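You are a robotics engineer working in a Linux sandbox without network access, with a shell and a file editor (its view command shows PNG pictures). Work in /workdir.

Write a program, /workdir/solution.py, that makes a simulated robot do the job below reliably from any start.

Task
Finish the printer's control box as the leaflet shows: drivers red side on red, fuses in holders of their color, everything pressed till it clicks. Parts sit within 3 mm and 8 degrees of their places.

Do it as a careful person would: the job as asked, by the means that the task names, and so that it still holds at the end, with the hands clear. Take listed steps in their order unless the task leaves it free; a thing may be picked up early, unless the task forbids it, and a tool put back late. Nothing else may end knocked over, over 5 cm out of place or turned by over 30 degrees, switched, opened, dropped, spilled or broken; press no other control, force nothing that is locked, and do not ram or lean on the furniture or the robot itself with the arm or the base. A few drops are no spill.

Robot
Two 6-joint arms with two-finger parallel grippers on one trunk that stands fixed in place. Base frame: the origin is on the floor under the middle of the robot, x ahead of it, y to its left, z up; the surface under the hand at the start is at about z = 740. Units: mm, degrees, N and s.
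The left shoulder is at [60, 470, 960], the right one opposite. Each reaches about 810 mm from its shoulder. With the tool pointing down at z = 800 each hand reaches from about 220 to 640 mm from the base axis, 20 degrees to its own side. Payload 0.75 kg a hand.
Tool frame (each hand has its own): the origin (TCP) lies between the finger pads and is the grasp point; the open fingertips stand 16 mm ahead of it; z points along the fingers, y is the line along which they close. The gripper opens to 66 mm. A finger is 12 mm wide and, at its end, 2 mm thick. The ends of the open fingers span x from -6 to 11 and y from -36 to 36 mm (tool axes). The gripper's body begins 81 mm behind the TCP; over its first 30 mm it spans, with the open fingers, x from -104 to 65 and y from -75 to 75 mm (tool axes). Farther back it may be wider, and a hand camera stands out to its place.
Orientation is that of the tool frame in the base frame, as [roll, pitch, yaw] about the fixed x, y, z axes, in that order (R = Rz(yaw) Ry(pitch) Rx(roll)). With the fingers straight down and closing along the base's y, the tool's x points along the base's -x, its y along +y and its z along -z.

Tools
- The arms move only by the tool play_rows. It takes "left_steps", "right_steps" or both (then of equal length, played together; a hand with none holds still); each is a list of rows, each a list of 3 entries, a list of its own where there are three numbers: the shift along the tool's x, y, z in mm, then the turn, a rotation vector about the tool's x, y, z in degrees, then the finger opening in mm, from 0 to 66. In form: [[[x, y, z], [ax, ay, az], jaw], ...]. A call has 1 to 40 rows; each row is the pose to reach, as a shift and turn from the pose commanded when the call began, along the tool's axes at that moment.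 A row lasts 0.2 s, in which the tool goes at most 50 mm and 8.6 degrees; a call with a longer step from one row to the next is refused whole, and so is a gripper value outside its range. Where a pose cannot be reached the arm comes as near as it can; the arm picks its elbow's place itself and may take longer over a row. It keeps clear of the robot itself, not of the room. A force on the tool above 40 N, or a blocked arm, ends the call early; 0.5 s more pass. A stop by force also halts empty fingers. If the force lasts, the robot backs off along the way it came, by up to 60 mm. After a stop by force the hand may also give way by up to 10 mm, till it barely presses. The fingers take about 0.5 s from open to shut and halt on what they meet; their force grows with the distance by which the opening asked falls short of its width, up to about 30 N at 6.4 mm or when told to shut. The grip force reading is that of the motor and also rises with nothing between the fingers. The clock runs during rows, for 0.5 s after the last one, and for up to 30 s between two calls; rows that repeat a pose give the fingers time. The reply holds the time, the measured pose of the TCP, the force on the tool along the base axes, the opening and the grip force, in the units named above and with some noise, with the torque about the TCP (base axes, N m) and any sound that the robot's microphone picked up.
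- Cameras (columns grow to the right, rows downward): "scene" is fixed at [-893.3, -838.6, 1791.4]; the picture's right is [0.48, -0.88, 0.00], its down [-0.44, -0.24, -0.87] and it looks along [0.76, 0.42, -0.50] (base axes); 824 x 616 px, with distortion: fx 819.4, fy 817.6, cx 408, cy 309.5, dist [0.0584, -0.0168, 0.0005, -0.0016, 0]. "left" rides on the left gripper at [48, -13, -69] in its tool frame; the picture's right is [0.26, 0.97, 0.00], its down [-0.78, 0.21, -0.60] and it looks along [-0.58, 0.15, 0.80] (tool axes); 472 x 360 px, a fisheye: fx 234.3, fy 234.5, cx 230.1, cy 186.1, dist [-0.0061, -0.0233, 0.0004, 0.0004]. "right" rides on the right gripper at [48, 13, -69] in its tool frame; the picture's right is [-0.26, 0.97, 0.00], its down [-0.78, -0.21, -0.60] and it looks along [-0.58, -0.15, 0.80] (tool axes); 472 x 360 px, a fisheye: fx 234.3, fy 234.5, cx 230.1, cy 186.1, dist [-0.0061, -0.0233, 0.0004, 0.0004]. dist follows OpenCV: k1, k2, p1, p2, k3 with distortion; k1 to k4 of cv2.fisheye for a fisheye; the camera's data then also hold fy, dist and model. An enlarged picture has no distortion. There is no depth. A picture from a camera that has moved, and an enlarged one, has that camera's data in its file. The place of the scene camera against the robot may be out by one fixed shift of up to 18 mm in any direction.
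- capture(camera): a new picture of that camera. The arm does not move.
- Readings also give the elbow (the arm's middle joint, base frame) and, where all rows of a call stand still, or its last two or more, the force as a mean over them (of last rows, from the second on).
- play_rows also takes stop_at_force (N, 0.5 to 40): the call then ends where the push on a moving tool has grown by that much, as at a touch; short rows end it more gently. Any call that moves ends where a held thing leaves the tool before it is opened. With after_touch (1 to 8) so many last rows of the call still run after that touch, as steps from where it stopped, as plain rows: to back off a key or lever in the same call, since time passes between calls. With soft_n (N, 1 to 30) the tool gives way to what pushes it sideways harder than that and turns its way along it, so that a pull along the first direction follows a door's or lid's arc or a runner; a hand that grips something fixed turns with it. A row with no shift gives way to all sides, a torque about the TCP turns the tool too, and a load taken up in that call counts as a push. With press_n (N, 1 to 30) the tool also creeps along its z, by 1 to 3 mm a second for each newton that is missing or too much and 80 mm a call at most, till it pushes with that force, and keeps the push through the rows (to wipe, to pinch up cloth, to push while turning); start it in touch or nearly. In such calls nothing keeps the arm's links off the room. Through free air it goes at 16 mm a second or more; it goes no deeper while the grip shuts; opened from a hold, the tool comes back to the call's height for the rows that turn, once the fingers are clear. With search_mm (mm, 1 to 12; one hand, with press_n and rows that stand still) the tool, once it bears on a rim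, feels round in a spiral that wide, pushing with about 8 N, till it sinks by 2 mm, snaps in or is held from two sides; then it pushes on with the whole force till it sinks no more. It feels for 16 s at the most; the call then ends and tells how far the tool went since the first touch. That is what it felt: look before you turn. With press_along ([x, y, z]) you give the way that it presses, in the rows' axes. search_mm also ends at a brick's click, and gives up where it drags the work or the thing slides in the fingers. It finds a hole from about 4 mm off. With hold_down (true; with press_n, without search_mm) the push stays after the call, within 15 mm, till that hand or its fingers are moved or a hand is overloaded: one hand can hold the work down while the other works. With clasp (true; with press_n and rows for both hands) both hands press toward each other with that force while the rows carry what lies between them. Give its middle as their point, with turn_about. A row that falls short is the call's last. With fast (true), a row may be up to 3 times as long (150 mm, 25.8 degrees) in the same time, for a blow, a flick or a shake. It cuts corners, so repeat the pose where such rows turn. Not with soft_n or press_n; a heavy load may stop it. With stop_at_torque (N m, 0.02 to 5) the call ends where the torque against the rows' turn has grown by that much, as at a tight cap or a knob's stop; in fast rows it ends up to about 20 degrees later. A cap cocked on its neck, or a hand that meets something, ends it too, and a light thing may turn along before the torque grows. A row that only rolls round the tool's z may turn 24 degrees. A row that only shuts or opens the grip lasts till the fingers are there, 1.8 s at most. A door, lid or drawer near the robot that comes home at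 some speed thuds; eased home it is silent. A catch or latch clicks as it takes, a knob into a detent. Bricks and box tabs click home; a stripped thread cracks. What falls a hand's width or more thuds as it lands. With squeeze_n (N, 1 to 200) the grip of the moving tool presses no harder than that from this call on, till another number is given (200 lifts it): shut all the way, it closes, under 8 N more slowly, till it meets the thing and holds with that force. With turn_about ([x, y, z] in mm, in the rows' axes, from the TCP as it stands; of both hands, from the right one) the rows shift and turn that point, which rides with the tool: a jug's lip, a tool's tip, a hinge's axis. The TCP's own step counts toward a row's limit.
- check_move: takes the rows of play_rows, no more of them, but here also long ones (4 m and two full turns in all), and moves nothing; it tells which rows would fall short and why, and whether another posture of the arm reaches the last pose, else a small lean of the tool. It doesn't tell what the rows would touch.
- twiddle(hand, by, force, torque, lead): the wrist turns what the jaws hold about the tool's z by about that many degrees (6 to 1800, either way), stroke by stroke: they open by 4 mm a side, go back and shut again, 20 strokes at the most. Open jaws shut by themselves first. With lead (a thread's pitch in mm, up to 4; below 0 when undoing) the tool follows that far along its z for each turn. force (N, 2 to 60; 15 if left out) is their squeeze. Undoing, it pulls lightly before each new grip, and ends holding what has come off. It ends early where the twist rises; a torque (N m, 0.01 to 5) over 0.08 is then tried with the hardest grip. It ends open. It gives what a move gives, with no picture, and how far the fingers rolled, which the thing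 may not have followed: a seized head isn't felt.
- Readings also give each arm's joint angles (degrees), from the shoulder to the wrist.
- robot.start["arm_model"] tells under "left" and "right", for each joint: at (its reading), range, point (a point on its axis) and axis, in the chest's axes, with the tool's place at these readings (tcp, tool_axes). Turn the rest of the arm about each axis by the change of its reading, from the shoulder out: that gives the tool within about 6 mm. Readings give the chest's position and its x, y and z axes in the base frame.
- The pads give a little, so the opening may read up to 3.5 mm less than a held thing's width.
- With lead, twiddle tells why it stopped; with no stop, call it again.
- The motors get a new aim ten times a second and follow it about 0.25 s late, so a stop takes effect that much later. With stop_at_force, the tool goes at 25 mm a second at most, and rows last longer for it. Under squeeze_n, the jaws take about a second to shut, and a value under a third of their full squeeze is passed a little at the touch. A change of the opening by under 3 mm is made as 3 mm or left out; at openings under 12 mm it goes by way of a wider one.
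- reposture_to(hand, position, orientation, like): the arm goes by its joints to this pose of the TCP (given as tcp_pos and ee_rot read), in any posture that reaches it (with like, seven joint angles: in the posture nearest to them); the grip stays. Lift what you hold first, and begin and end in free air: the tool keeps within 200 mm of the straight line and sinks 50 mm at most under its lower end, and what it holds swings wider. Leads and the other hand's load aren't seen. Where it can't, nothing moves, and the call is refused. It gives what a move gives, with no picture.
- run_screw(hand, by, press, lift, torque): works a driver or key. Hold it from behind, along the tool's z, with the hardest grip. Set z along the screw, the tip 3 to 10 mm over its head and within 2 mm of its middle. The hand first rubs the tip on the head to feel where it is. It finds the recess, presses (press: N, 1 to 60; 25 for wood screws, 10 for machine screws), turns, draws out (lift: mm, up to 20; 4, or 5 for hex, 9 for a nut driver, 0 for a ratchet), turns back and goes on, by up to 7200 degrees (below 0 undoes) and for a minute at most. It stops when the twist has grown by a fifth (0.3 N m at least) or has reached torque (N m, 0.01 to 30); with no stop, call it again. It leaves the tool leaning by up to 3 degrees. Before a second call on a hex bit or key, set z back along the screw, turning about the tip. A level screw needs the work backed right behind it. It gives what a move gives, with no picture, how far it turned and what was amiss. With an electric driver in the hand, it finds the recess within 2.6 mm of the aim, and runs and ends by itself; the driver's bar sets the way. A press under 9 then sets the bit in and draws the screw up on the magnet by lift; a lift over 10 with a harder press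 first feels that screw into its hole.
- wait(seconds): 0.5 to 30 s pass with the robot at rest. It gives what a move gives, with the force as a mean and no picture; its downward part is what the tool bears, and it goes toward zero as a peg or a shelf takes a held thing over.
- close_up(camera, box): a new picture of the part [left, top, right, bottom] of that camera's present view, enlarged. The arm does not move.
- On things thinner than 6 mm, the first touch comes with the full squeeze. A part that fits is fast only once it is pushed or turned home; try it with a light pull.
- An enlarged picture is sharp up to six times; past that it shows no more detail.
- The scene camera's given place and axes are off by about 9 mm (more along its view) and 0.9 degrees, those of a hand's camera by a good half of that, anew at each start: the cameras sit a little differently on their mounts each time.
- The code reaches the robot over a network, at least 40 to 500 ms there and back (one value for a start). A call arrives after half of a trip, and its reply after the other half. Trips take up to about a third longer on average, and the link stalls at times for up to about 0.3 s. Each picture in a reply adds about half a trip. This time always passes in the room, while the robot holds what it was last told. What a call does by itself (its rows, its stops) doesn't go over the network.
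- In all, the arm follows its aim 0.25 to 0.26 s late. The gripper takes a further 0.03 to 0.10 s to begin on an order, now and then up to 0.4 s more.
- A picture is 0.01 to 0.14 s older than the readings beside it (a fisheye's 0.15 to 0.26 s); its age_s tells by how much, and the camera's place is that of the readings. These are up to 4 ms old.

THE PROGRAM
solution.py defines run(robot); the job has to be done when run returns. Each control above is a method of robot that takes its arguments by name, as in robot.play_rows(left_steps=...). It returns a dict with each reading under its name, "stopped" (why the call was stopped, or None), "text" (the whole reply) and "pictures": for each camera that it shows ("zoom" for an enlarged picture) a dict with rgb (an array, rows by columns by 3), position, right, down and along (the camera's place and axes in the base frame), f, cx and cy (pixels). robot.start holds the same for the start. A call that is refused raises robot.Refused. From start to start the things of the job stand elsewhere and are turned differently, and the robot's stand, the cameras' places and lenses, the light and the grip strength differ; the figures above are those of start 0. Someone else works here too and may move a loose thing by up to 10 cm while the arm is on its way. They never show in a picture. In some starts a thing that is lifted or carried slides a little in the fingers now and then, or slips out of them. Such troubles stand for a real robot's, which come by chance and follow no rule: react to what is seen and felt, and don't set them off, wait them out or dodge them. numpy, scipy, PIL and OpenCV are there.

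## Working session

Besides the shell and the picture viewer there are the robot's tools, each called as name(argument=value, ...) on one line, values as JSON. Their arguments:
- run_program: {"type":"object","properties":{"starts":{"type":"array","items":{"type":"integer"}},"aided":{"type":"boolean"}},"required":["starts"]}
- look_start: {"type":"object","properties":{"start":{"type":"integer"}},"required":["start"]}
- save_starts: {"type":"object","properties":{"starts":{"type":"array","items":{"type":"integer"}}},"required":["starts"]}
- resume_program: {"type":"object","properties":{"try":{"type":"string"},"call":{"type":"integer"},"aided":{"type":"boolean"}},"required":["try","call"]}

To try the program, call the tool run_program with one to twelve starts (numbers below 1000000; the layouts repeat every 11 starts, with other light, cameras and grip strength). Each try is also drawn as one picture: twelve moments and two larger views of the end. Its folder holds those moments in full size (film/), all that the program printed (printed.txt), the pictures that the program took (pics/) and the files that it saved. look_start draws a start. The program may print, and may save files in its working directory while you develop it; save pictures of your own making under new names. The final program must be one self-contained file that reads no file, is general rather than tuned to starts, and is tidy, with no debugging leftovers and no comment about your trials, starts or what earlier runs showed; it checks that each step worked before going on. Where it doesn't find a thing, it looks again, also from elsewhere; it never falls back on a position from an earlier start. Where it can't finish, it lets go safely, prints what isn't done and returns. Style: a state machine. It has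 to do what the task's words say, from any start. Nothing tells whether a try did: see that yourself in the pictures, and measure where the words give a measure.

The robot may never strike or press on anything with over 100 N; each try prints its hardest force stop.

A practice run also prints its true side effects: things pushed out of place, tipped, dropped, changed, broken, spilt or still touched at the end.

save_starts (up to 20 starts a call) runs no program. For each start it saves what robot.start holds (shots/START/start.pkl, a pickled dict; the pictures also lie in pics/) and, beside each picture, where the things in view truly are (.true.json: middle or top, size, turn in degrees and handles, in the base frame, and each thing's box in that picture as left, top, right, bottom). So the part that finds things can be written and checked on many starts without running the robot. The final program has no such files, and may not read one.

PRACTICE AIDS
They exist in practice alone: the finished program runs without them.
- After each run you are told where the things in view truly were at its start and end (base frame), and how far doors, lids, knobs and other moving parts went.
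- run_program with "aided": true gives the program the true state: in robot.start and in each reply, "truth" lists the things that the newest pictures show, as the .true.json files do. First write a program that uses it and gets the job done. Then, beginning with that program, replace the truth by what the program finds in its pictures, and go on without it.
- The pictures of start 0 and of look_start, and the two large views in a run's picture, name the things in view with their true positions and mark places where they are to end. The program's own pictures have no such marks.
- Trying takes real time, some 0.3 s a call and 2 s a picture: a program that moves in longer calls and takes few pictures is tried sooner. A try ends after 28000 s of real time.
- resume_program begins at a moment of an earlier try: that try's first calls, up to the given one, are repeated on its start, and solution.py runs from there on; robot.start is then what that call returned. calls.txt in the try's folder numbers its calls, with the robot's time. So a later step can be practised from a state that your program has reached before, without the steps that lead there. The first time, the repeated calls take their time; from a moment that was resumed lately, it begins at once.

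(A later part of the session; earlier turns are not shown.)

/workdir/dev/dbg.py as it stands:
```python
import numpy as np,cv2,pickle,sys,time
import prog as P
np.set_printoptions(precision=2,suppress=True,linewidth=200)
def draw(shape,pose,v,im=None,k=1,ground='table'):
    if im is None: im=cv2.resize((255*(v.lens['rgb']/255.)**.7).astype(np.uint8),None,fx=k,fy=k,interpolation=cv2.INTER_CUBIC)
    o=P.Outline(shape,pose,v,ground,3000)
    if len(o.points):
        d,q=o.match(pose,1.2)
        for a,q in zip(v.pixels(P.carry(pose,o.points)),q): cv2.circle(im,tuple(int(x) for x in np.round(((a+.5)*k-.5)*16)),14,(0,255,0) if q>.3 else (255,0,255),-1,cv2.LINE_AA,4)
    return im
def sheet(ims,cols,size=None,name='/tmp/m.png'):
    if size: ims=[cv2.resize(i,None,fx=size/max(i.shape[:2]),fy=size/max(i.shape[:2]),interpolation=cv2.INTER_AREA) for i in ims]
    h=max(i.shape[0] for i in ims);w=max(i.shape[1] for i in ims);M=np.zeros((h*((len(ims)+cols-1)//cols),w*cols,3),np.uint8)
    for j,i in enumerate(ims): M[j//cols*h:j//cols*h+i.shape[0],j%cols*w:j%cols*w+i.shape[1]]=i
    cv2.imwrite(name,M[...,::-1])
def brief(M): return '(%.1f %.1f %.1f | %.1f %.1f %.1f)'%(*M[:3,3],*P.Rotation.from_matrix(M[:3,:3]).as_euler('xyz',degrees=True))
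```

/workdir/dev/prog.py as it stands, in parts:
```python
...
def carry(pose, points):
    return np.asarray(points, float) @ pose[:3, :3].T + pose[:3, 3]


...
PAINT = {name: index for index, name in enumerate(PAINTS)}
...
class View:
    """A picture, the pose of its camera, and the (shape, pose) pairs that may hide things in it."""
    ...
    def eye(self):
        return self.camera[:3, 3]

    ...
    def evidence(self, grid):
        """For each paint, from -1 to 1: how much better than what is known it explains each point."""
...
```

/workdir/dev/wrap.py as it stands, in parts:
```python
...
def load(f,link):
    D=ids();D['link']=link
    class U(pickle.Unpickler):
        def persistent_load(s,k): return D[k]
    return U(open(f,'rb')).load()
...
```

View /tmp/m.png

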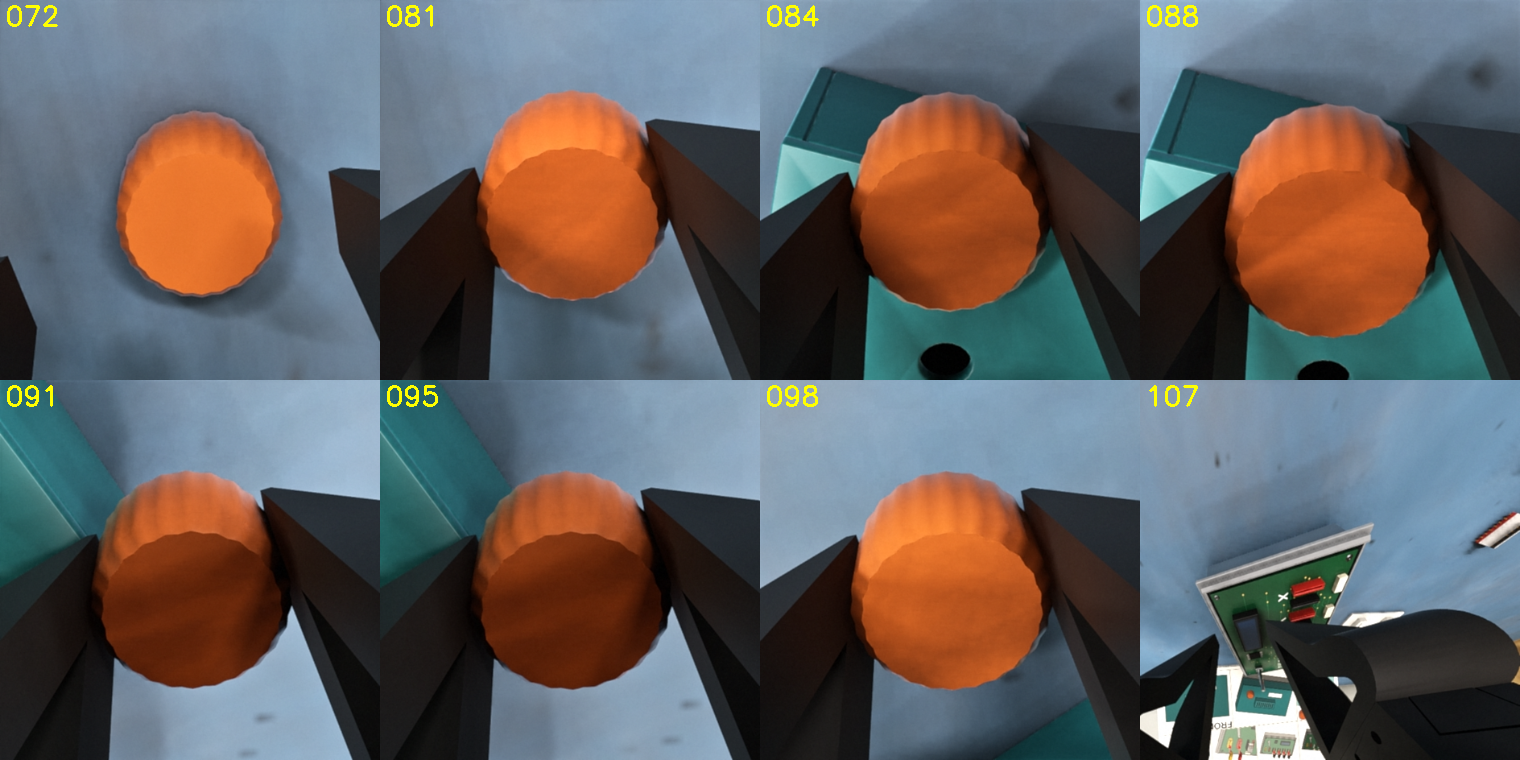

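```bash
cd /workdir && cp -r src src_039 && cp solution.py solution_039.py && cat src/c_vision.py && sed -n 272,296p src/g_job.py
```

```text
# ---------------------------------------------------------------------------------------------
# Seeing: finding a model in a picture by its colours, and fitting it to the edges
# ---------------------------------------------------------------------------------------------


def unit(vector):
    return vector / length(vector)[..., None]


def project(lens, points):
    """Pixels of points that are given in the camera's axes."""
    across = length(points[..., :2])[..., None] + 1e-9
    if lens.get("model") == "fisheye":
        angle = np.arctan2(across, points[..., 2:])
        radius = angle * np.polyval([*lens["dist"][::-1], 1], angle ** 2)
    else:
        radius = across / np.maximum(points[..., 2:], 1e-3)
    focal = lens["f"], lens.get("fy", lens["f"])
    return points[..., :2] / across * radius * focal + (lens["cx"] - 0.5, lens["cy"] - 0.5)


class View:
    """A picture, the pose of its camera, and the (shape, pose) pairs that may hide things in it."""

    def __init__(self, picture, camera, screens=()):
        self.lens, self.camera, self.screens = picture, camera, list(screens)
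        channels = np.array([[1 / 3, 1, 0.5], [1 / 3, -1, 0.5], [1 / 3, 0, -1]], np.float32)
        self.colour = cv2.GaussianBlur(picture["rgb"].astype(np.float32), (0, 0), 0.8) @ channels

    @property
    def eye(self):
        return self.camera[:3, 3]

    def move(self, change):
        """Correct the place of the camera, and of its own fingers, which are the first screen."""
        self.camera = change @ self.camera
        self.screens = [(shape, change @ pose) for shape, pose in self.screens[:1]] + self.screens[1:]

    def behind(self, shape, pose):
        """The same view with one more screen."""
        view = copy.copy(self)
        view.screens = self.screens + [(shape, pose)]
        return view

    def pixels(self, points):
        return project(self.lens, carry(inverse(self.camera), points))

    def shows(self, pixels):
        inside = ((pixels > 4) & (pixels < np.array(self.colour.shape[1::-1]) - 5)).all(-1)
        if self.lens.get("model") == "fisheye":
            inside &= length(pixels - (self.lens["cx"], self.lens["cy"])) < self.lens["f"] * 0.97
        return inside

    def exposure(self, shape, pose):
        """The share of a posed shape that no screen hides."""
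        way = carry(pose, shape.points) - self.eye
        return np.mean(cast(self.screens, self.eye, unit(way))[0] > length(way) - 2)

    def sample(self, pixels, blur=0.0):
        colour = cv2.GaussianBlur(self.colour, (0, 0), blur) if blur > 0.7 else self.colour
        return cv2.remap(colour, pixels.astype(np.float32), None, cv2.INTER_LINEAR, None, cv2.BORDER_REPLICATE)

    def evidence(self, grid):
        """For each paint, from -1 to 1: how much better than what is known it explains each point."""
        pixels = self.pixels(grid)
        colour = self.sample(pixels, 0.35 * np.median(length(np.diff(pixels, axis=1))))
        level = colour[..., :1] + 15
        tone = np.concatenate([np.log(level / 130), colour[..., 1:] / level], -1)
        misfit = np.stack([0.5 * (((tone - mean) / stray) ** 2).sum(-1) + np.log(stray).sum()
                           for mean, stray in zip(TONE, STRAY)]).clip(max=1.0)
        known = cast(self.screens, self.eye, unit(grid - self.eye).reshape(-1, 3))[1].reshape(grid.shape[:2])
        ground = np.full(known.shape, np.inf)
        for paint in np.unique(known):
            near = cv2.dilate((known == paint).astype(np.uint8), np.ones((3, 3))) > 0
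            ground[near] = np.minimum(ground, misfit[paint])[near]
        clear = self.shows(pixels) & (cv2.dilate((known == PAINT["hidden"]).astype(np.uint8), np.ones((3, 3))) == 0)
        return ((ground - misfit) / 3).clip(-1, 1).astype(np.float32) * clear


class Outline:
    """Points along those edges of a posed shape that a view shows."""

    def __init__(self, shape, pose, view, ground, most):
        front = (shape.normal @ carry(inverse(pose), view.eye) > shape.offset)[shape.beside]
        wanted = np.where(shape.smooth, front[:, 0] != front[:, 1], front.any(1))
        wanted &= shape.paint[shape.beside[:, 0]] != PAINT["hidden"]
        wanted &= (carry(inverse(view.camera) @ pose, shape.edges)[..., 2] > 5).all(1)
        edge = np.flatnonzero(wanted)
        ends = view.pixels(carry(pose, shape.edges[edge]))
        count = np.minimum(length(ends[:, 1] - ends[:, 0]) / 4 + 0.6, 400).astype(int)
        share = (np.arange(count.sum()) - np.repeat(count.cumsum() - count, count) + 0.5) / np.repeat(count, count)
        edge = np.repeat(edge, count)
        along = shape.edges[edge, 1] - shape.edges[edge, 0]
        points = shape.edges[edge, 0] + along * share[:, None]
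        keep = np.flatnonzero(view.shows(view.pixels(carry(pose, points))))
        keep = keep[np.linspace(0, len(keep) - 1, min(len(keep), most)).astype(int)]
        edge, along, points = edge[keep], along[keep] @ pose[:3, :3].T, points[keep]

        world = carry(pose, points)
        depth = length(world - view.eye)
        aside = unit(np.cross(world - view.eye, along)) * (0.8 * depth / view.lens["f"])[:, None]
        tangent = unit(view.pixels(world + 0.01 * unit(along)) - view.pixels(world))
        normal = tangent[:, ::-1] * (1, -1)
        normal *= np.sign(((view.pixels(world + aside) - view.pixels(world)) * normal).sum(1))[:, None]
        rays = unit(np.r_[world + aside, world - aside] - view.eye)
        reach, face = (found.reshape(2, -1) for found in shape.cast(pose, view.eye, rays))
        screened = cast(view.screens, view.eye, rays)[0].reshape(2, -1)
        paint = np.where(np.isfinite(reach), shape.paint[face], PAINT[ground])
        paint[screened < reach] = PAINT["any"]
        same = paint[0] == paint[1]
        seen = ((shape.solid[face] == shape.solid[shape.beside[edge, 0]]) & np.isfinite(reach)).any(0)
        seen &= (reach.min(0) > depth * (1 - 5 / view.lens["f"]) - 0.25) & (screened > depth).all(0)
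        seen &= (paint != PAINT["hidden"]).all(0)
        seen &= ~(same & ((shape.normal[face[0]] * shape.normal[face[1]]).sum(1) > 0.9))
        self.view, self.points, self.normal = view, points[seen], normal[seen]
        self.sign, self.weight = CONTRAST[paint[0], paint[1]][seen], np.where(same, 0.25, 1.0)[seen]

    def strength(self, slope):
        """How strongly these colour steps across each point speak for its edge."""
        slope, sign = slope * (1, 0.8, 0.8), self.sign[:, None]
        right = np.where(sign == 0, 0.6 * np.abs(slope), np.maximum(slope * sign, 0))
        return np.maximum(length(right) - 1.5 * length(np.maximum(-slope * sign, 0)), 0)

    def match(self, pose, sigma):
        """For each point: how many pixels off the likeliest edge lies, and how good that edge is."""
        reach = int(2.5 * sigma) + 4
        steps = np.arange(-reach, reach + 1)
        line = self.view.pixels(carry(pose, self.points))[:, None] + steps[:, None] * self.normal[:, None]
        aside = self.normal[:, None, ::-1] * (1.5, -1.5)
        colour = sum(self.view.sample(line + aside * i) for i in (-1, 0, 1)) / 3
        strength = self.strength(colour[:, 2:] - colour[:, :-2])
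        before, here, after = strength[:, :-2], strength[:, 1:-1], strength[:, 2:]
        peak = (here > before) & (here >= after)
        off = steps[2:-2] + np.where(peak, 0.5 * (before - after) / np.minimum(before - 2 * here + after, -1e-6), 0)
        quality = peak * here ** 2 / (here ** 2 + 81) * np.exp(-0.5 * (off / sigma) ** 2)
        return off[np.arange(len(off)), quality.argmax(1)], quality.max(1)

    def likely_shifts(self, pose, slack, count):
        """The poses, shifted across the line of sight by up to `slack`, at which the edges suit best."""
        points = carry(pose, self.points)
        centre = points.mean(0)
        grid = facing_grid(self.view.eye, centre, slack / 20, 20)
        moves = self.view.pixels(grid) - self.view.pixels(centre)
        blur = max(length(moves[20, 21]), 1.2)
        pixels, across = self.view.pixels(points)[:, None] + moves.reshape(-1, 2), self.normal[:, None] * blur
        step = self.strength(self.view.sample(pixels + across, blur) - self.view.sample(pixels - across, blur))
        score = (self.weight @ (step / (step + 15))).reshape(grid.shape[:2]).astype(np.float32)
        tops = score == cv2.dilate(score, np.ones((3, 3)))
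        return [shift(*point - centre) @ pose for point in grid[tops][np.argsort(-score[tops])[:count]]]


def fit(shape, pose, views, spread, sigmas, ground="table", prior=None, most=600):
    """Move a shape onto the edges in the views. Gives its pose and the share of edges found.

    `spread` tells how far, along and about its own axes, it may lie from `prior`.
    """
    prior = pose if prior is None else prior
    stiffness = np.diag(1.0 / np.square(spread))
    for sigma in sigmas:
        outlines = [Outline(shape, pose, view, ground, most) for view in views]
        outlines = [outline for outline in outlines if len(outline.points)]
        for _ in range(2):
            normal, pull = stiffness.copy(), -stiffness @ gap(prior, pose)
            for outline in outlines:
                off, quality = outline.match(pose, sigma)
                pixels = outline.view.pixels(carry(pose, outline.points + 0.1 * np.eye(4, 3, -1)[:, None]))
                slope = ((pixels[1:] - pixels[0]) * outline.normal).sum(-1).T / 0.1
                slope = np.c_[slope, np.radians(np.cross(outline.points, slope))]
                weight = outline.weight * quality / (2 * sigma) ** 2
                normal += slope.T @ (slope * weight[:, None])
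                pull += slope.T @ (weight * off)
            pose = pose @ nudge(np.linalg.solve(normal, pull))
    found = sum(outline.match(pose, sigmas[-1])[1] @ outline.weight for outline in outlines)
    return pose, found / (sum(outline.weight.sum() for outline in outlines) + 10)


def best_fit(shape, prior, guesses, views, spread):
    """Fit closely from the expected pose and coarsely from other guesses, and polish what suits best."""
    starts = [(prior, (3, 2, 1.2)), *((guess, (10, 6, 3.5, 2, 1.2)) for guess in guesses)]
    tried = [fit(shape, start, views, spread, sigmas, "any", prior, 250) for start, sigmas in starts]
    return fit(shape, max(tried, key=lambda one: one[1])[0], views, spread, (2, 1.2, 1.2), "any", prior, 1500)


def facing_grid(eye, centre, cell, half):
    """A square grid of points round `centre`, across the line of sight."""
    sight = unit(centre - eye)
    across = unit(np.cross(sight, np.eye(3)[np.abs(sight).argmin()]))
    steps = np.arange(-half, half + 1) * cell
    return centre + steps[None, :, None] * across + steps[:, None, None] * np.cross(sight, across)


def colour_fit(shape, pose, view):
    """The share of a posed shape, as far as it is in sight, that has the right colours."""
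    grid = facing_grid(view.eye, carry(pose, shape.middle), shape.radius / 28, 28)
    evidence, rays = view.evidence(grid).reshape(len(PAINT), -1), unit(grid - view.eye).reshape(-1, 3)
    depth, face = shape.cast(pose, view.eye, rays)
    seen = np.flatnonzero((depth < cast(view.screens, view.eye, rays)[0]) & view.shows(view.pixels(grid)).ravel())
    return evidence[shape.paint[face[seen]], seen].sum() / (len(seen) + 100)


def likely_poses(shape, view, centre, slack, attitudes, count):
    """Try each attitude at all places within `slack` of `centre`; give the poses that suit best."""
    cell, half = shape.radius / 15, 15
    spare = int(slack / cell) + 1
    grid = facing_grid(view.eye, centre, cell, half + spare)
    windows = np.lib.stride_tricks.sliding_window_view(view.evidence(grid), (2 * spare + 1,) * 2, (1, 2))
    rays = unit(grid[spare:-spare, spare:-spare] - view.eye).reshape(-1, 3)
    found = []
    for attitude in attitudes:
        pose = placed(attitude, centre) @ shift(*-shape.middle)
        depth, face = shape.cast(pose, view.eye, rays)
        hit = np.flatnonzero(np.isfinite(depth))
        score = windows[(shape.paint[face[hit]], *np.divmod(hit, 2 * half + 1))].sum(0)
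        row, column = np.unravel_index(score.argmax(), score.shape)
        found.append((score.max(), shift(*grid[row + half, column + half] - centre) @ pose))
    return [pose for _, pose in sorted(found, key=lambda one: -one[0])[:count]]


def peaks(evidence, grid, size, count):
    """The points of a grid at which the evidence forms a patch of about this radius."""
    sigma = 0.45 * size / length(grid[0, 1] - grid[0, 0])
    patch = cv2.GaussianBlur(evidence.clip(0), (0, 0), sigma)
    patch -= cv2.GaussianBlur(patch, (0, 0), 3 * sigma)
    tops = (patch == cv2.dilate(patch, np.ones((int(4 * sigma) | 1,) * 2))) & (patch > 0.08)
    return grid[tops][np.argsort(-patch[tops])[:count]]


def landings(shape, pose, eye, scene):
    """Slide a pose along the line of sight. Gives where it rests on the table, and on a thing of the scene."""
    sight = unit(carry(pose, shape.middle) - eye)
    pose = shift(*sight * (TABLE - carry(pose, shape.corners)[:, 2].min()) / sight[2]) @ pose
    back = 100 / -sight[2]
    while scene and back > 0:
        room = clearance(solid_hull(shape, shift(*-sight * back) @ pose), scene)
        if room < -1.5:
            return [pose, shift(*-sight * back) @ pose]
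        back -= max(room, 0.7)
    return [pose]


def recognise(shape, view, guesses, spread, slack=np.inf):
    """Fit each guess and then poses near the best. Gives the pose, and from 0 to 1 how well it agrees."""
    sight = carry(guesses[0], shape.middle) - view.eye
    reach = min(shape.radius / 12, slack / 4)
    sigmas = np.geomspace(max(reach * view.lens["f"] / length(sight), 2), 1.2, 5)

    def tried(guess, prior):
        pose, edges = fit(shape, guess, [view], spread, sigmas, prior=prior, most=300)
        astray = length(pose[:3, 3] - guesses[0][:3, 3]) / slack
        return edges + 0.5 * colour_fit(shape, pose, view) - 0.08 * astray, pose, prior

    best = max((tried(guess, guess) for guess in guesses), key=lambda one: one[0])
    for _ in range(3):
        merit, pose, prior = best
        ways = 1.5 * reach * np.r_[pose[:3, :2].T, [3 * unit(sight)]]
        near = [shift(*way) @ placed(prior, pose[:3, 3]) for way in np.r_[ways, -ways]]
        best = max(best, *(tried(guess, prior) for guess in near), key=lambda one: one[0])
        if best[0] < merit + 0.02:
            break
    pose, edges = fit(shape, best[1], [view], np.maximum(spread, 3), (2, 1.2, 1.2), prior=best[2], most=1500)
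    return pose, edges if shape.large else (2 * edges + colour_fit(shape, pose, view)) / 3


def follow(shape, pose, view, slack, swing=4.0, attitudes=()):
    """Find a thing again within `slack` and `swing` of a pose, or turned as one of `attitudes`."""
    guesses = [pose] + likely_poses(shape, view, carry(pose, shape.middle), slack, [pose, *attitudes], 4)
    outline = Outline(shape, pose, view, "table", 250)
    if len(outline.points):
        guesses += outline.likely_shifts(pose, slack, 4)
    return recognise(shape, view, guesses, (slack / 2,) * 3 + (swing,) * 3, slack)


def likelier(shape, pose, twin, views, margin):
    """A pose, or else its look-alike `twin` if that explains the edges and colours better by this margin."""
    def weighed(start):
        found = fit(shape, start, views, (1, 1, 1, 3, 3, 3), (4, 2.5, 1.2), "any", most=400)[0]
        outlines = [Outline(shape, found, view, "any", 1500) for view in views]
        edges = sum((one.match(found, 3)[1] - 0.4) @ one.weight for one in outlines if len(one.points))
        colours = np.mean([colour_fit(shape, found, view) for view in views])
        return edges, sum(one.weight.sum() for one in outlines), colours, found

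    edges, total, colours, found = zip(weighed(pose), weighed(pose @ twin))
    lead = (edges[1] - edges[0]) / (max(total) + 10) + 0.5 * (colours[1] - colours[0])
    return found[1] if lead > margin else pose


def levelled(pose):
    return shift(*pose[:3, 3]) @ turn(z=heading(pose[:, 0]))


                self.go_alone(hand, pose, 66)
                if hand.calibrate_camera():
                    break
        return self.search

    def search(self):
        """Look for what is missing, the large things first."""
        small = [RACK_KIND, KNOB_KIND, *FUSE_KINDS.values(), DRIVER_KIND]
        for group in ([BOX_KIND], [COVER_KIND], small) if self.calibrated else ([BOX_KIND],):
            for scan, hand, pose in self.search_plan(group is small):
                wanted = [kind for kind in group if kind in self.missing()]
                if set(wanted) <= {RACK_KIND}:
                    break
                if pose is not None and not hand.load:
                    self.go_alone(hand, pose, 66)
                    scan(hand, wanted)
        if self.bench.box and not self.calibrated:
            return self.calibrate
        if not self.bench.box or not self.parts():
            self.troubles += 3
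            print(f"Not found: {', '.join(kind.name for kind in self.missing())}.")
        else:
            self.clue = None
        return self.choose
```

```bash
cd /workdir && cat dev/mk.sh; ls dev; cat dev/wrap.py 2>/dev/null | head -150; cat build.sh
```

```text
#!/bin/bash
# dev/mk.sh "<args of wrap.run>" : builds and writes a dev solution.py
cd /workdir; ./build.sh; (cd dev; python3 -c "import prog") || exit 1
printf "import sys; sys.path.insert(0,'/workdir/dev')\nimport wrap\ndef run(robot): wrap.run(robot,$1)\n" > solution.py
__pycache__
arm2.py
base.py
c1.py
c2.py
c3.py
c4.py
c5.py
c6.py
c7.py
cal.py
dbg.py
e1.py
ed.py
fake.py
hand.py
kin.py
mk.sh
mont.py
ov.py
plansim.py
prog.py
rim.py
rim2.py
sh.py
shapes.py
sum.sh
t1.py
t2.py
t3.py
t4.py
t5.py
t_51.py
t_aud.py
t_box.py
t_cal.py
t_cal2.py
t_insp.py
t_pad.py
t_rest.py
t_twin.py
t_twin2.py
vis.py
wrap.py
"""dev wrapper: logs, overlays, pickles for resume"""
import sys,os,pickle,time,io,json,traceback
import numpy as np,cv2
import prog as P, dbg
from dbg import brief
np.set_printoptions(precision=1,suppress=True,linewidth=200)
N=[0];CALLS=[0];J=[None];LOG=[]
def log(*a):
    s=' '.join(map(str,a));LOG.append(s);open('log.txt','a').write(s+'\n')
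def name(sh):
    for k,v in list(vars(P).items())+[('FUSE'+c[0],s) for c,s in P.FUSES.items()]:
        if v is sh: return k
    return 'BOX+' if sh.radius>100 else 'fingers'
def save(sh,pose,views,score,tag,ground='table'):
    N[0]+=1;os.makedirs('ov',exist_ok=True)
    ims=[dbg.draw(sh,pose,v,ground=ground) for v in views]
    for i,im in enumerate(ims):
        cv2.putText(im,'%d %s %s %.2f'%(N[0],tag,name(sh),score),(4,24),0,.7,(255,255,0),2)
        cv2.imwrite('ov/%03d%s.jpg'%(N[0],'ab'[i] if len(ims)>1 else ''),im[...,::-1],[1,92])
    log('   #%d c%d %s %s %.2f %s'%(N[0],CALLS[0],tag,name(sh),score,brief(pose)))
_r=P.recognise
def recognise(sh,v,*a,**k):
    X,s=_r(sh,v,*a,**k);f=sys._getframe(1);save(sh,X,[v],s,(f.f_back.f_back if f.f_back.f_code.co_name=='g' else f.f_back).f_code.co_name[:12]);return X,s
P.recognise=recognise
_b=P.best_fit
def best_fit(sh,p,g,views,*a,**k):
    X,s=_b(sh,p,g,views,*a,**k);save(sh,X,views,s,'fit','any');return X,s
P.best_fit=best_fit
def record(fn):
    f=getattr(P,fn)
    def g(*a,**k):
        r=f(*a,**k);os.makedirs('rec',exist_ok=True);I={id(v):k for k,v in ids().items()}
        class K(pickle.Pickler):
            def persistent_id(s,o): return I.get(id(o))
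            def reducer_override(s,o): return (P.View,(o.lens,o.camera,o.screens)) if isinstance(o,P.View) else NotImplemented
        K(open('rec/%03d.pkl'%N[0],'wb')).dump((fn,sys._getframe(1).f_code.co_name,a,k,r));return r
    setattr(P,fn,g)
record('follow');record('best_fit')
_c=P.Link.call
def call(self,n,**a):
    CALLS[0]+=1;t=time.time();r=_c(self,n,**a);T[n]=T.get(n,0)+time.time()-t
    truth(r)
    if r.get('heard'): log('   c%d heard'%CALLS[0],r['heard'])
    if r.get('stopped'): log('   c%d stopped'%CALLS[0],r['stopped'])
    if 'out of reach' in r['text']: i=r['text'].index('out of reach');log('   c%d'%CALLS[0],r['text'][max(0,i-80):i+160])
    return r
T={}
P.Link.call=call
def trace(cls,n,fmt):
    f=getattr(cls,n)
    def g(self,*a,**k):
        t=time.time()
        try: r=f(self,*a,**k)
        except P.Trouble: log('  ',n,'failed',fmt(self,a,None));raise
        log('  ',n,fmt(self,a,r));return r
    g.__name__=n;setattr(cls,n,g)
def F(h): return np.array(h.link.latest[h.side+'_wrist_force'])
trace(P.Hand,'line_up',lambda h,a,r:'c%d %s miss %s'%(CALLS[0],h.side,P.gap(a[0],h.pose)))
trace(P.Hand,'glide',lambda h,a,r:'miss %s dq %s'%(P.gap(a[0],h.pose)[:3],(10*(h.angles-h.joints(a[0]))).round().astype(int)))
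trace(P.Job,'close_on',lambda j,a,r:'c%d %s miss %s w %.1f F %s'%(CALLS[0],a[0].hand.side,P.gap(a[1],a[0].hand.pose),a[0].hand.width,F(a[0].hand))+' op %.0f'%a[0].opening)
trace(P.Job,'measure_seating',lambda j,a,r:'c%d %s F %s hold %s'%(CALLS[0],r,F(j.planner.fitter),brief(j.planner.fitter.hold)))
trace(P.Hand,'push',lambda h,a,r:'%s %s z %.1f F %s'%(a[1],a[2] if len(a)>2 else '',h.pose[2,3],F(h)))
trace(P.Job,'measure_hold',lambda j,a,r:'%s w %.1f'%(brief(a[0].hold),a[0].width))
_ca=P.calibrate_arms
def ca(h,s):
    r=_ca(h,s);len(s)>=8 and log('   calib',r[1],brief(r[0]),h[0].error[:6],h[1].error[:6]);return r
P.calibrate_arms=ca
def ids():
    d={k:v for k,v in vars(P).items() if isinstance(v,(P.Kind,P.Shape))}
    d.update({'FK'+k:v for k,v in P.FUSE_KINDS.items()});d.update({'FS'+k:v for k,v in P.FUSES.items()});return d
def dump(job,state):
    I={id(v):k for k,v in ids().items()};I[id(job.link)]='link'
    class K(pickle.Pickler):
        def persistent_id(s,o): return I.get(id(o))
    os.makedirs('marks',exist_ok=True);K(open('marks/%d.pkl'%CALLS[0],'wb')).dump((job,state.__name__,N[0],{k:v for k,v in job.link.latest.items() if k not in('pictures','truth')}))
def load(f,link):
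    D=ids();D['link']=link
    class U(pickle.Unpickler):
        def persistent_load(s,k): return D[k]
    return U(open(f,'rb')).load()
TRUTH={}
def truth(r):
    for d in r.get('truth') or ():
        if any(k in d['name'] for k in('driver','fuse','knob','cover','control')):
            c=np.array(d['centre']);k=(d['name'],*np.round(c/2))
            if k not in TRUTH and TRUTH.get('on'): log('   TRUE',d['name'],c,'yaw',d['yaw'],'tilt',d['tilt'])
            TRUTH[k]=1
def inject(steps,seed):
    rng=np.random.default_rng(seed);A=P.Job.align;R=P.Job.release;seen=set();popped=set()
    def align(j):
        n=len(j.bench.fitted);f=j.planner.fitter
        if n in steps and n not in seen:
            seen.add(n);k=f.load.kind;off=rng.normal(0,rng.choice([1,3,10]),2);z=rng.uniform(k.entry+2,k.entry+(14 if rng.random()<.6 else 40))
            if f.load.shape.large: off=off.clip(-4,4);z=max(z,25)
            f.line_up(P.shift(*off,z)@j.bench.box.pose@j.seat@P.inverse(f.hold),-P.UP,9,1);log('   INJECT drop',k.name,off,'z %.0f'%z);TRUTH['on']=1
            t,f.load=f.load,None;f.grip(f.width+12);f.draw(30*P.UP);f.load=t;f.grip(0)
        TRUTH['on']=0
        return A(j)
    def release(j):
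        n=len(j.bench.fitted);f=j.planner.fitter
        if -n in steps and n and n not in popped:
            popped.add(n);part=f.load;log('   INJECT pop');TRUTH['on']=1;f.draw(5*P.UP,force=3);f.relax();part.pose=j.bench.box.pose@j.seat;j.bench.add(part);j.let_go(f);j.bench.fit(part);j.link.popped=True;return j.choose
        return R(j)
    P.Job.align=align;P.Job.release=release
def upgrade(job):
    job.__dict__.setdefault('standing',False)
    B=job.bench;job.__dict__.setdefault('discord',0*P.UP)
    if 'fitted' not in B.__dict__: B.fitted=P.STEPS[:8-len(B.steps)];B.steps=P.STEPS[8-len(B.steps):]
    if B.box: B.box.shape=B.assembly()
def run(robot,drops=None,mark=None,limit=1500,stop=None,state=None):
    t0=time.time()
    if mark and robot.start['time_s']>0:
        link=P.Link(robot);job,st,N[0],link.latest=load(mark,link);CALLS[0]=int(os.path.basename(mark)[:-4]);state=getattr(job,state or st)
        upgrade(job)
    else: job=P.Job(robot);state=job.wake
    J[0]=job
    if drops:
        seed=int(robot.start['pictures']['scene']['rgb'].sum());inject(drops[seed%len(drops)],seed)
    try:
      while state and CALLS[0]<limit and not(stop and stop(job,state)):
        dump(job,state);log('%s c%d t%.0f real%.0f'%(state.__name__.upper(),CALLS[0],job.link.latest['time_s'],time.time()-t0))
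        out=sys.stdout;sys.stdout=b=io.StringIO();was=state
        try: state=job.advance(state)
        finally: sys.stdout=out
        if b.getvalue(): log('!!',b.getvalue().strip());print('c%d'%CALLS[0],b.getvalue().strip())
        if was.__name__=='plan' and state and state.__name__=='pick':
            g=job.grasp;log('   plan',g.hand.side,g.use,g.thing.kind.name,brief(g.pose),'tilt %.0f'%np.degrees(np.arccos(-g.pose[2,2].clip(-1,1))),'skew %.0f'%P.length(P.gap(g.thing.pose,g.pose@g.hold)[3:]),'w',g.grip.width,g.opening,'slide',job.slide)
      if state: dump(job,state)
    except Exception: log(traceback.format_exc());print(traceback.format_exc()[-600:])
    log('END c%d real %.0f'%(CALLS[0],time.time()-t0),{k:round(v) for k,v in T.items()});print('end c%d left %d real %.0f'%(CALLS[0],len(job.bench.steps)+len(job.skipped),time.time()-t0))
#!/bin/bash
# concatenates src into dev/prog.py (importable); with "final" also into solution.py
cd /workdir; cat src/[a-z]_*.py > dev/prog.py
[ "$1" = final ] && cp dev/prog.py solution.py
exit 0
```

```bash
cd /workdir && sed -n 1,60p src/b_shapes.py; cat runs/039_start76/pics/042_right.json; ls runs | tail -50 | tr '\n' ' '; cat dev/ed.py
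```

```text
# ---------------------------------------------------------------------------------------------
# Solid models
# ---------------------------------------------------------------------------------------------

TABLE = 740.0

# Each paint as (log brightness, red - green, yellow - blue), and how far each of these strays.
PAINTS = {
    "red": ((-0.5, 1.15, 0.68), (0.45, 0.28, 0.16)),
    "yellow": ((0.05, 0.2, 0.92), (0.4, 0.09, 0.17)),
    "gold": ((-0.45, 0.27, 0.52), (0.45, 0.18, 0.25)),
    "orange": ((0.0, 0.64, 0.78), (0.3, 0.13, 0.13)),
    "green": ((-0.72, -0.6, 0.12), (0.33, 0.23, 0.09)),
    "teal": ((-0.25, -0.63, -0.36), (0.4, 0.11, 0.09)),
    "navy": ((-0.75, -0.29, -0.55), (0.25, 0.1, 0.18)),
    "white": ((0.35, 0.02, 0.05), (0.35, 0.06, 0.09)),
    "grey": ((-0.1, -0.01, 0.01), (0.55, 0.07, 0.1)),
    "black": ((-1.35, 0.0, 0.01), (0.42, 0.1, 0.12)),
    "table": ((-0.15, -0.19, -0.25), (0.45, 0.07, 0.1)),
    "slate": ((-0.5, -0.15, -0.21), (0.4, 0.08, 0.11)),
    "any": ((-0.1, 0.0, 0.0), (0.62, 0.6, 0.6)),
    "hidden": ((0.0, 0.0, 0.0), (9.0, 9.0, 9.0)),
}
PAINT = {name: index for index, name in enumerate(PAINTS)}
TONE, STRAY = (np.array([paint[i] for paint in PAINTS.values()], np.float32) for i in (0, 1))


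def contrast_signs():
    """For each pair of paints, which way each colour channel surely steps between them."""
    level = np.exp(TONE[:, :1])
    mean = level * np.c_[np.ones(len(TONE)), TONE[:, 1:]]
    stray = np.hypot(mean * STRAY[:, :1], level * STRAY * [0, 1, 1])
    step = mean[:, None] - mean[None]
    return np.sign(step) * (np.abs(step) > np.hypot(stray[:, None], stray[None]))


CONTRAST = contrast_signs()


class Shape:
    """A body made of convex solids, each given as (lower and upper ring of corners, paint)."""

    def __init__(self, solids):
        self.solids = list(solids)
        normals, offsets, first, paints, edges, beside, smooth = [], [], [], [], [], [], []
        for (low, high), paint in self.solids:
            count, base = len(low), len(normals)
            after = (np.arange(count) + 1) % count
            caps = [np.cross(ring, ring[after]).sum(0) for ring in (low, high)]
            normal = np.r_[np.cross(high[after] - low, high - low[after]), caps]
            centre = np.r_[(low + high + low[after] + high[after]) / 4, [low.mean(0), high.mean(0)]]
            outward = np.sign((normal * (centre - centre[-2:].mean(0))).sum(1))
            normal *= (outward / length(normal))[:, None]
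            first.append(base)
            normals += list(normal)
            offsets += list((normal * centre).sum(1))
            paints += [PAINT[paint]] * (count + 2)
            for i in range(count):
                edges += [(low[i], low[after[i]]), (high[i], high[after[i]]), (low[i], high[i])]
                beside += [(base + i, base + j) for j in (count, count + 1, (i - 1) % count)]
{"position": [417.6, -42.7, 1050.0], "right": [0.2652, 0.9613, 0.0739], "down": [0.5989, -0.2243, 0.7688], "along": [0.7557, -0.1597, -0.6352], "f": 234.3, "cx": 230.1, "cy": 186.1, "fy": 234.5, "dist": [-0.0061, -0.0233, 0.0004, 0.0004], "model": "fisheye", "age_s": 0.161}032_start7 033_start7 034_start6 035_start0 036_start33 036_start34 036_start35 036_start36 036_start37 036_start38 036_start39 036_start40 036_start41 036_start42 036_start43 037_start44 037_start45 037_start46 037_start47 037_start48 037_start49 037_start50 037_start51 037_start52 037_start53 037_start54 038_start55 038_start56 038_start57 038_start58 038_start59 038_start60 038_start61 038_start62 038_start63 038_start64 038_start65 038_start66 039_start67 039_start68 039_start69 039_start70 039_start71 039_start72 039_start73 039_start74 039_start75 039_start76 039_start77 039_start78 import re
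def sub(f,a,b):
    f='/workdir/src/'+f.removesuffix('.py')+'.py';s=open(f).read(); assert s.count(a)==1,(f,s.count(a),a); open(f,'w').write(s.replace(a,b))
def redef(f,name,new):
    """replace a def (any indent) by new text"""
    f='/workdir/src/'+f.removesuffix('.py')+'.py';s=open(f).read()
    m=re.search(r'^( *)def '+name+r'\(.*?(?=\n+(?:\1|)(?:[^ \n)])|\n*\Z)',s,re.S|re.M);assert m,name
    open(f,'w').write(s[:m.start()]+new.strip('\n')+s[m.end():])
```

```bash
cd /workdir/dev && cat > t_bare.py <<'E'
import glob,json,cv2,numpy as np,prog as P,sys
ims=[]
for d in sorted(glob.glob('/workdir/runs/03[89]_start*')):
    fs=sorted(glob.glob(d+'/pics/*_right.png'))
    f=fs[min(4,len(fs)-1)]
    j=json.load(open(f[:-4]+'.json'));j['rgb']=cv2.imread(f)[...,::-1]
    cam=np.eye(4);cam[:3,:3]=np.transpose([j[k] for k in('right','down','along')]);cam[:3,3]=j['position']
    v=P.View(j,cam)
    px=np.stack(np.meshgrid(np.arange(0,472,2.),np.arange(0,360,2.)),-1)
    u=(px-(j['cx'],j['cy']))/j['f'];a=np.linalg.norm(u,axis=-1,keepdims=True)+1e-9
    g=P.carry(cam,np.concatenate([u/a*np.sin(a),np.cos(a)],-1)*200)
    e=v.evidence(g)
    im=np.ascontiguousarray(j['rgb'][::2,::2,::-1])
    im[e[P.PAINT['green']]>0.5]=(0,0,255);im[e[P.PAINT['teal']]>0.5]=(255,0,255)
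    ims.append(im)
cv2.imwrite('/tmp/m.png',np.vstack([np.hstack(ims[i:i+6]) for i in range(0,24,6)]))
E
OMP_NUM_THREADS=1 python3 t_bare.py
```

```text
(no output)
```

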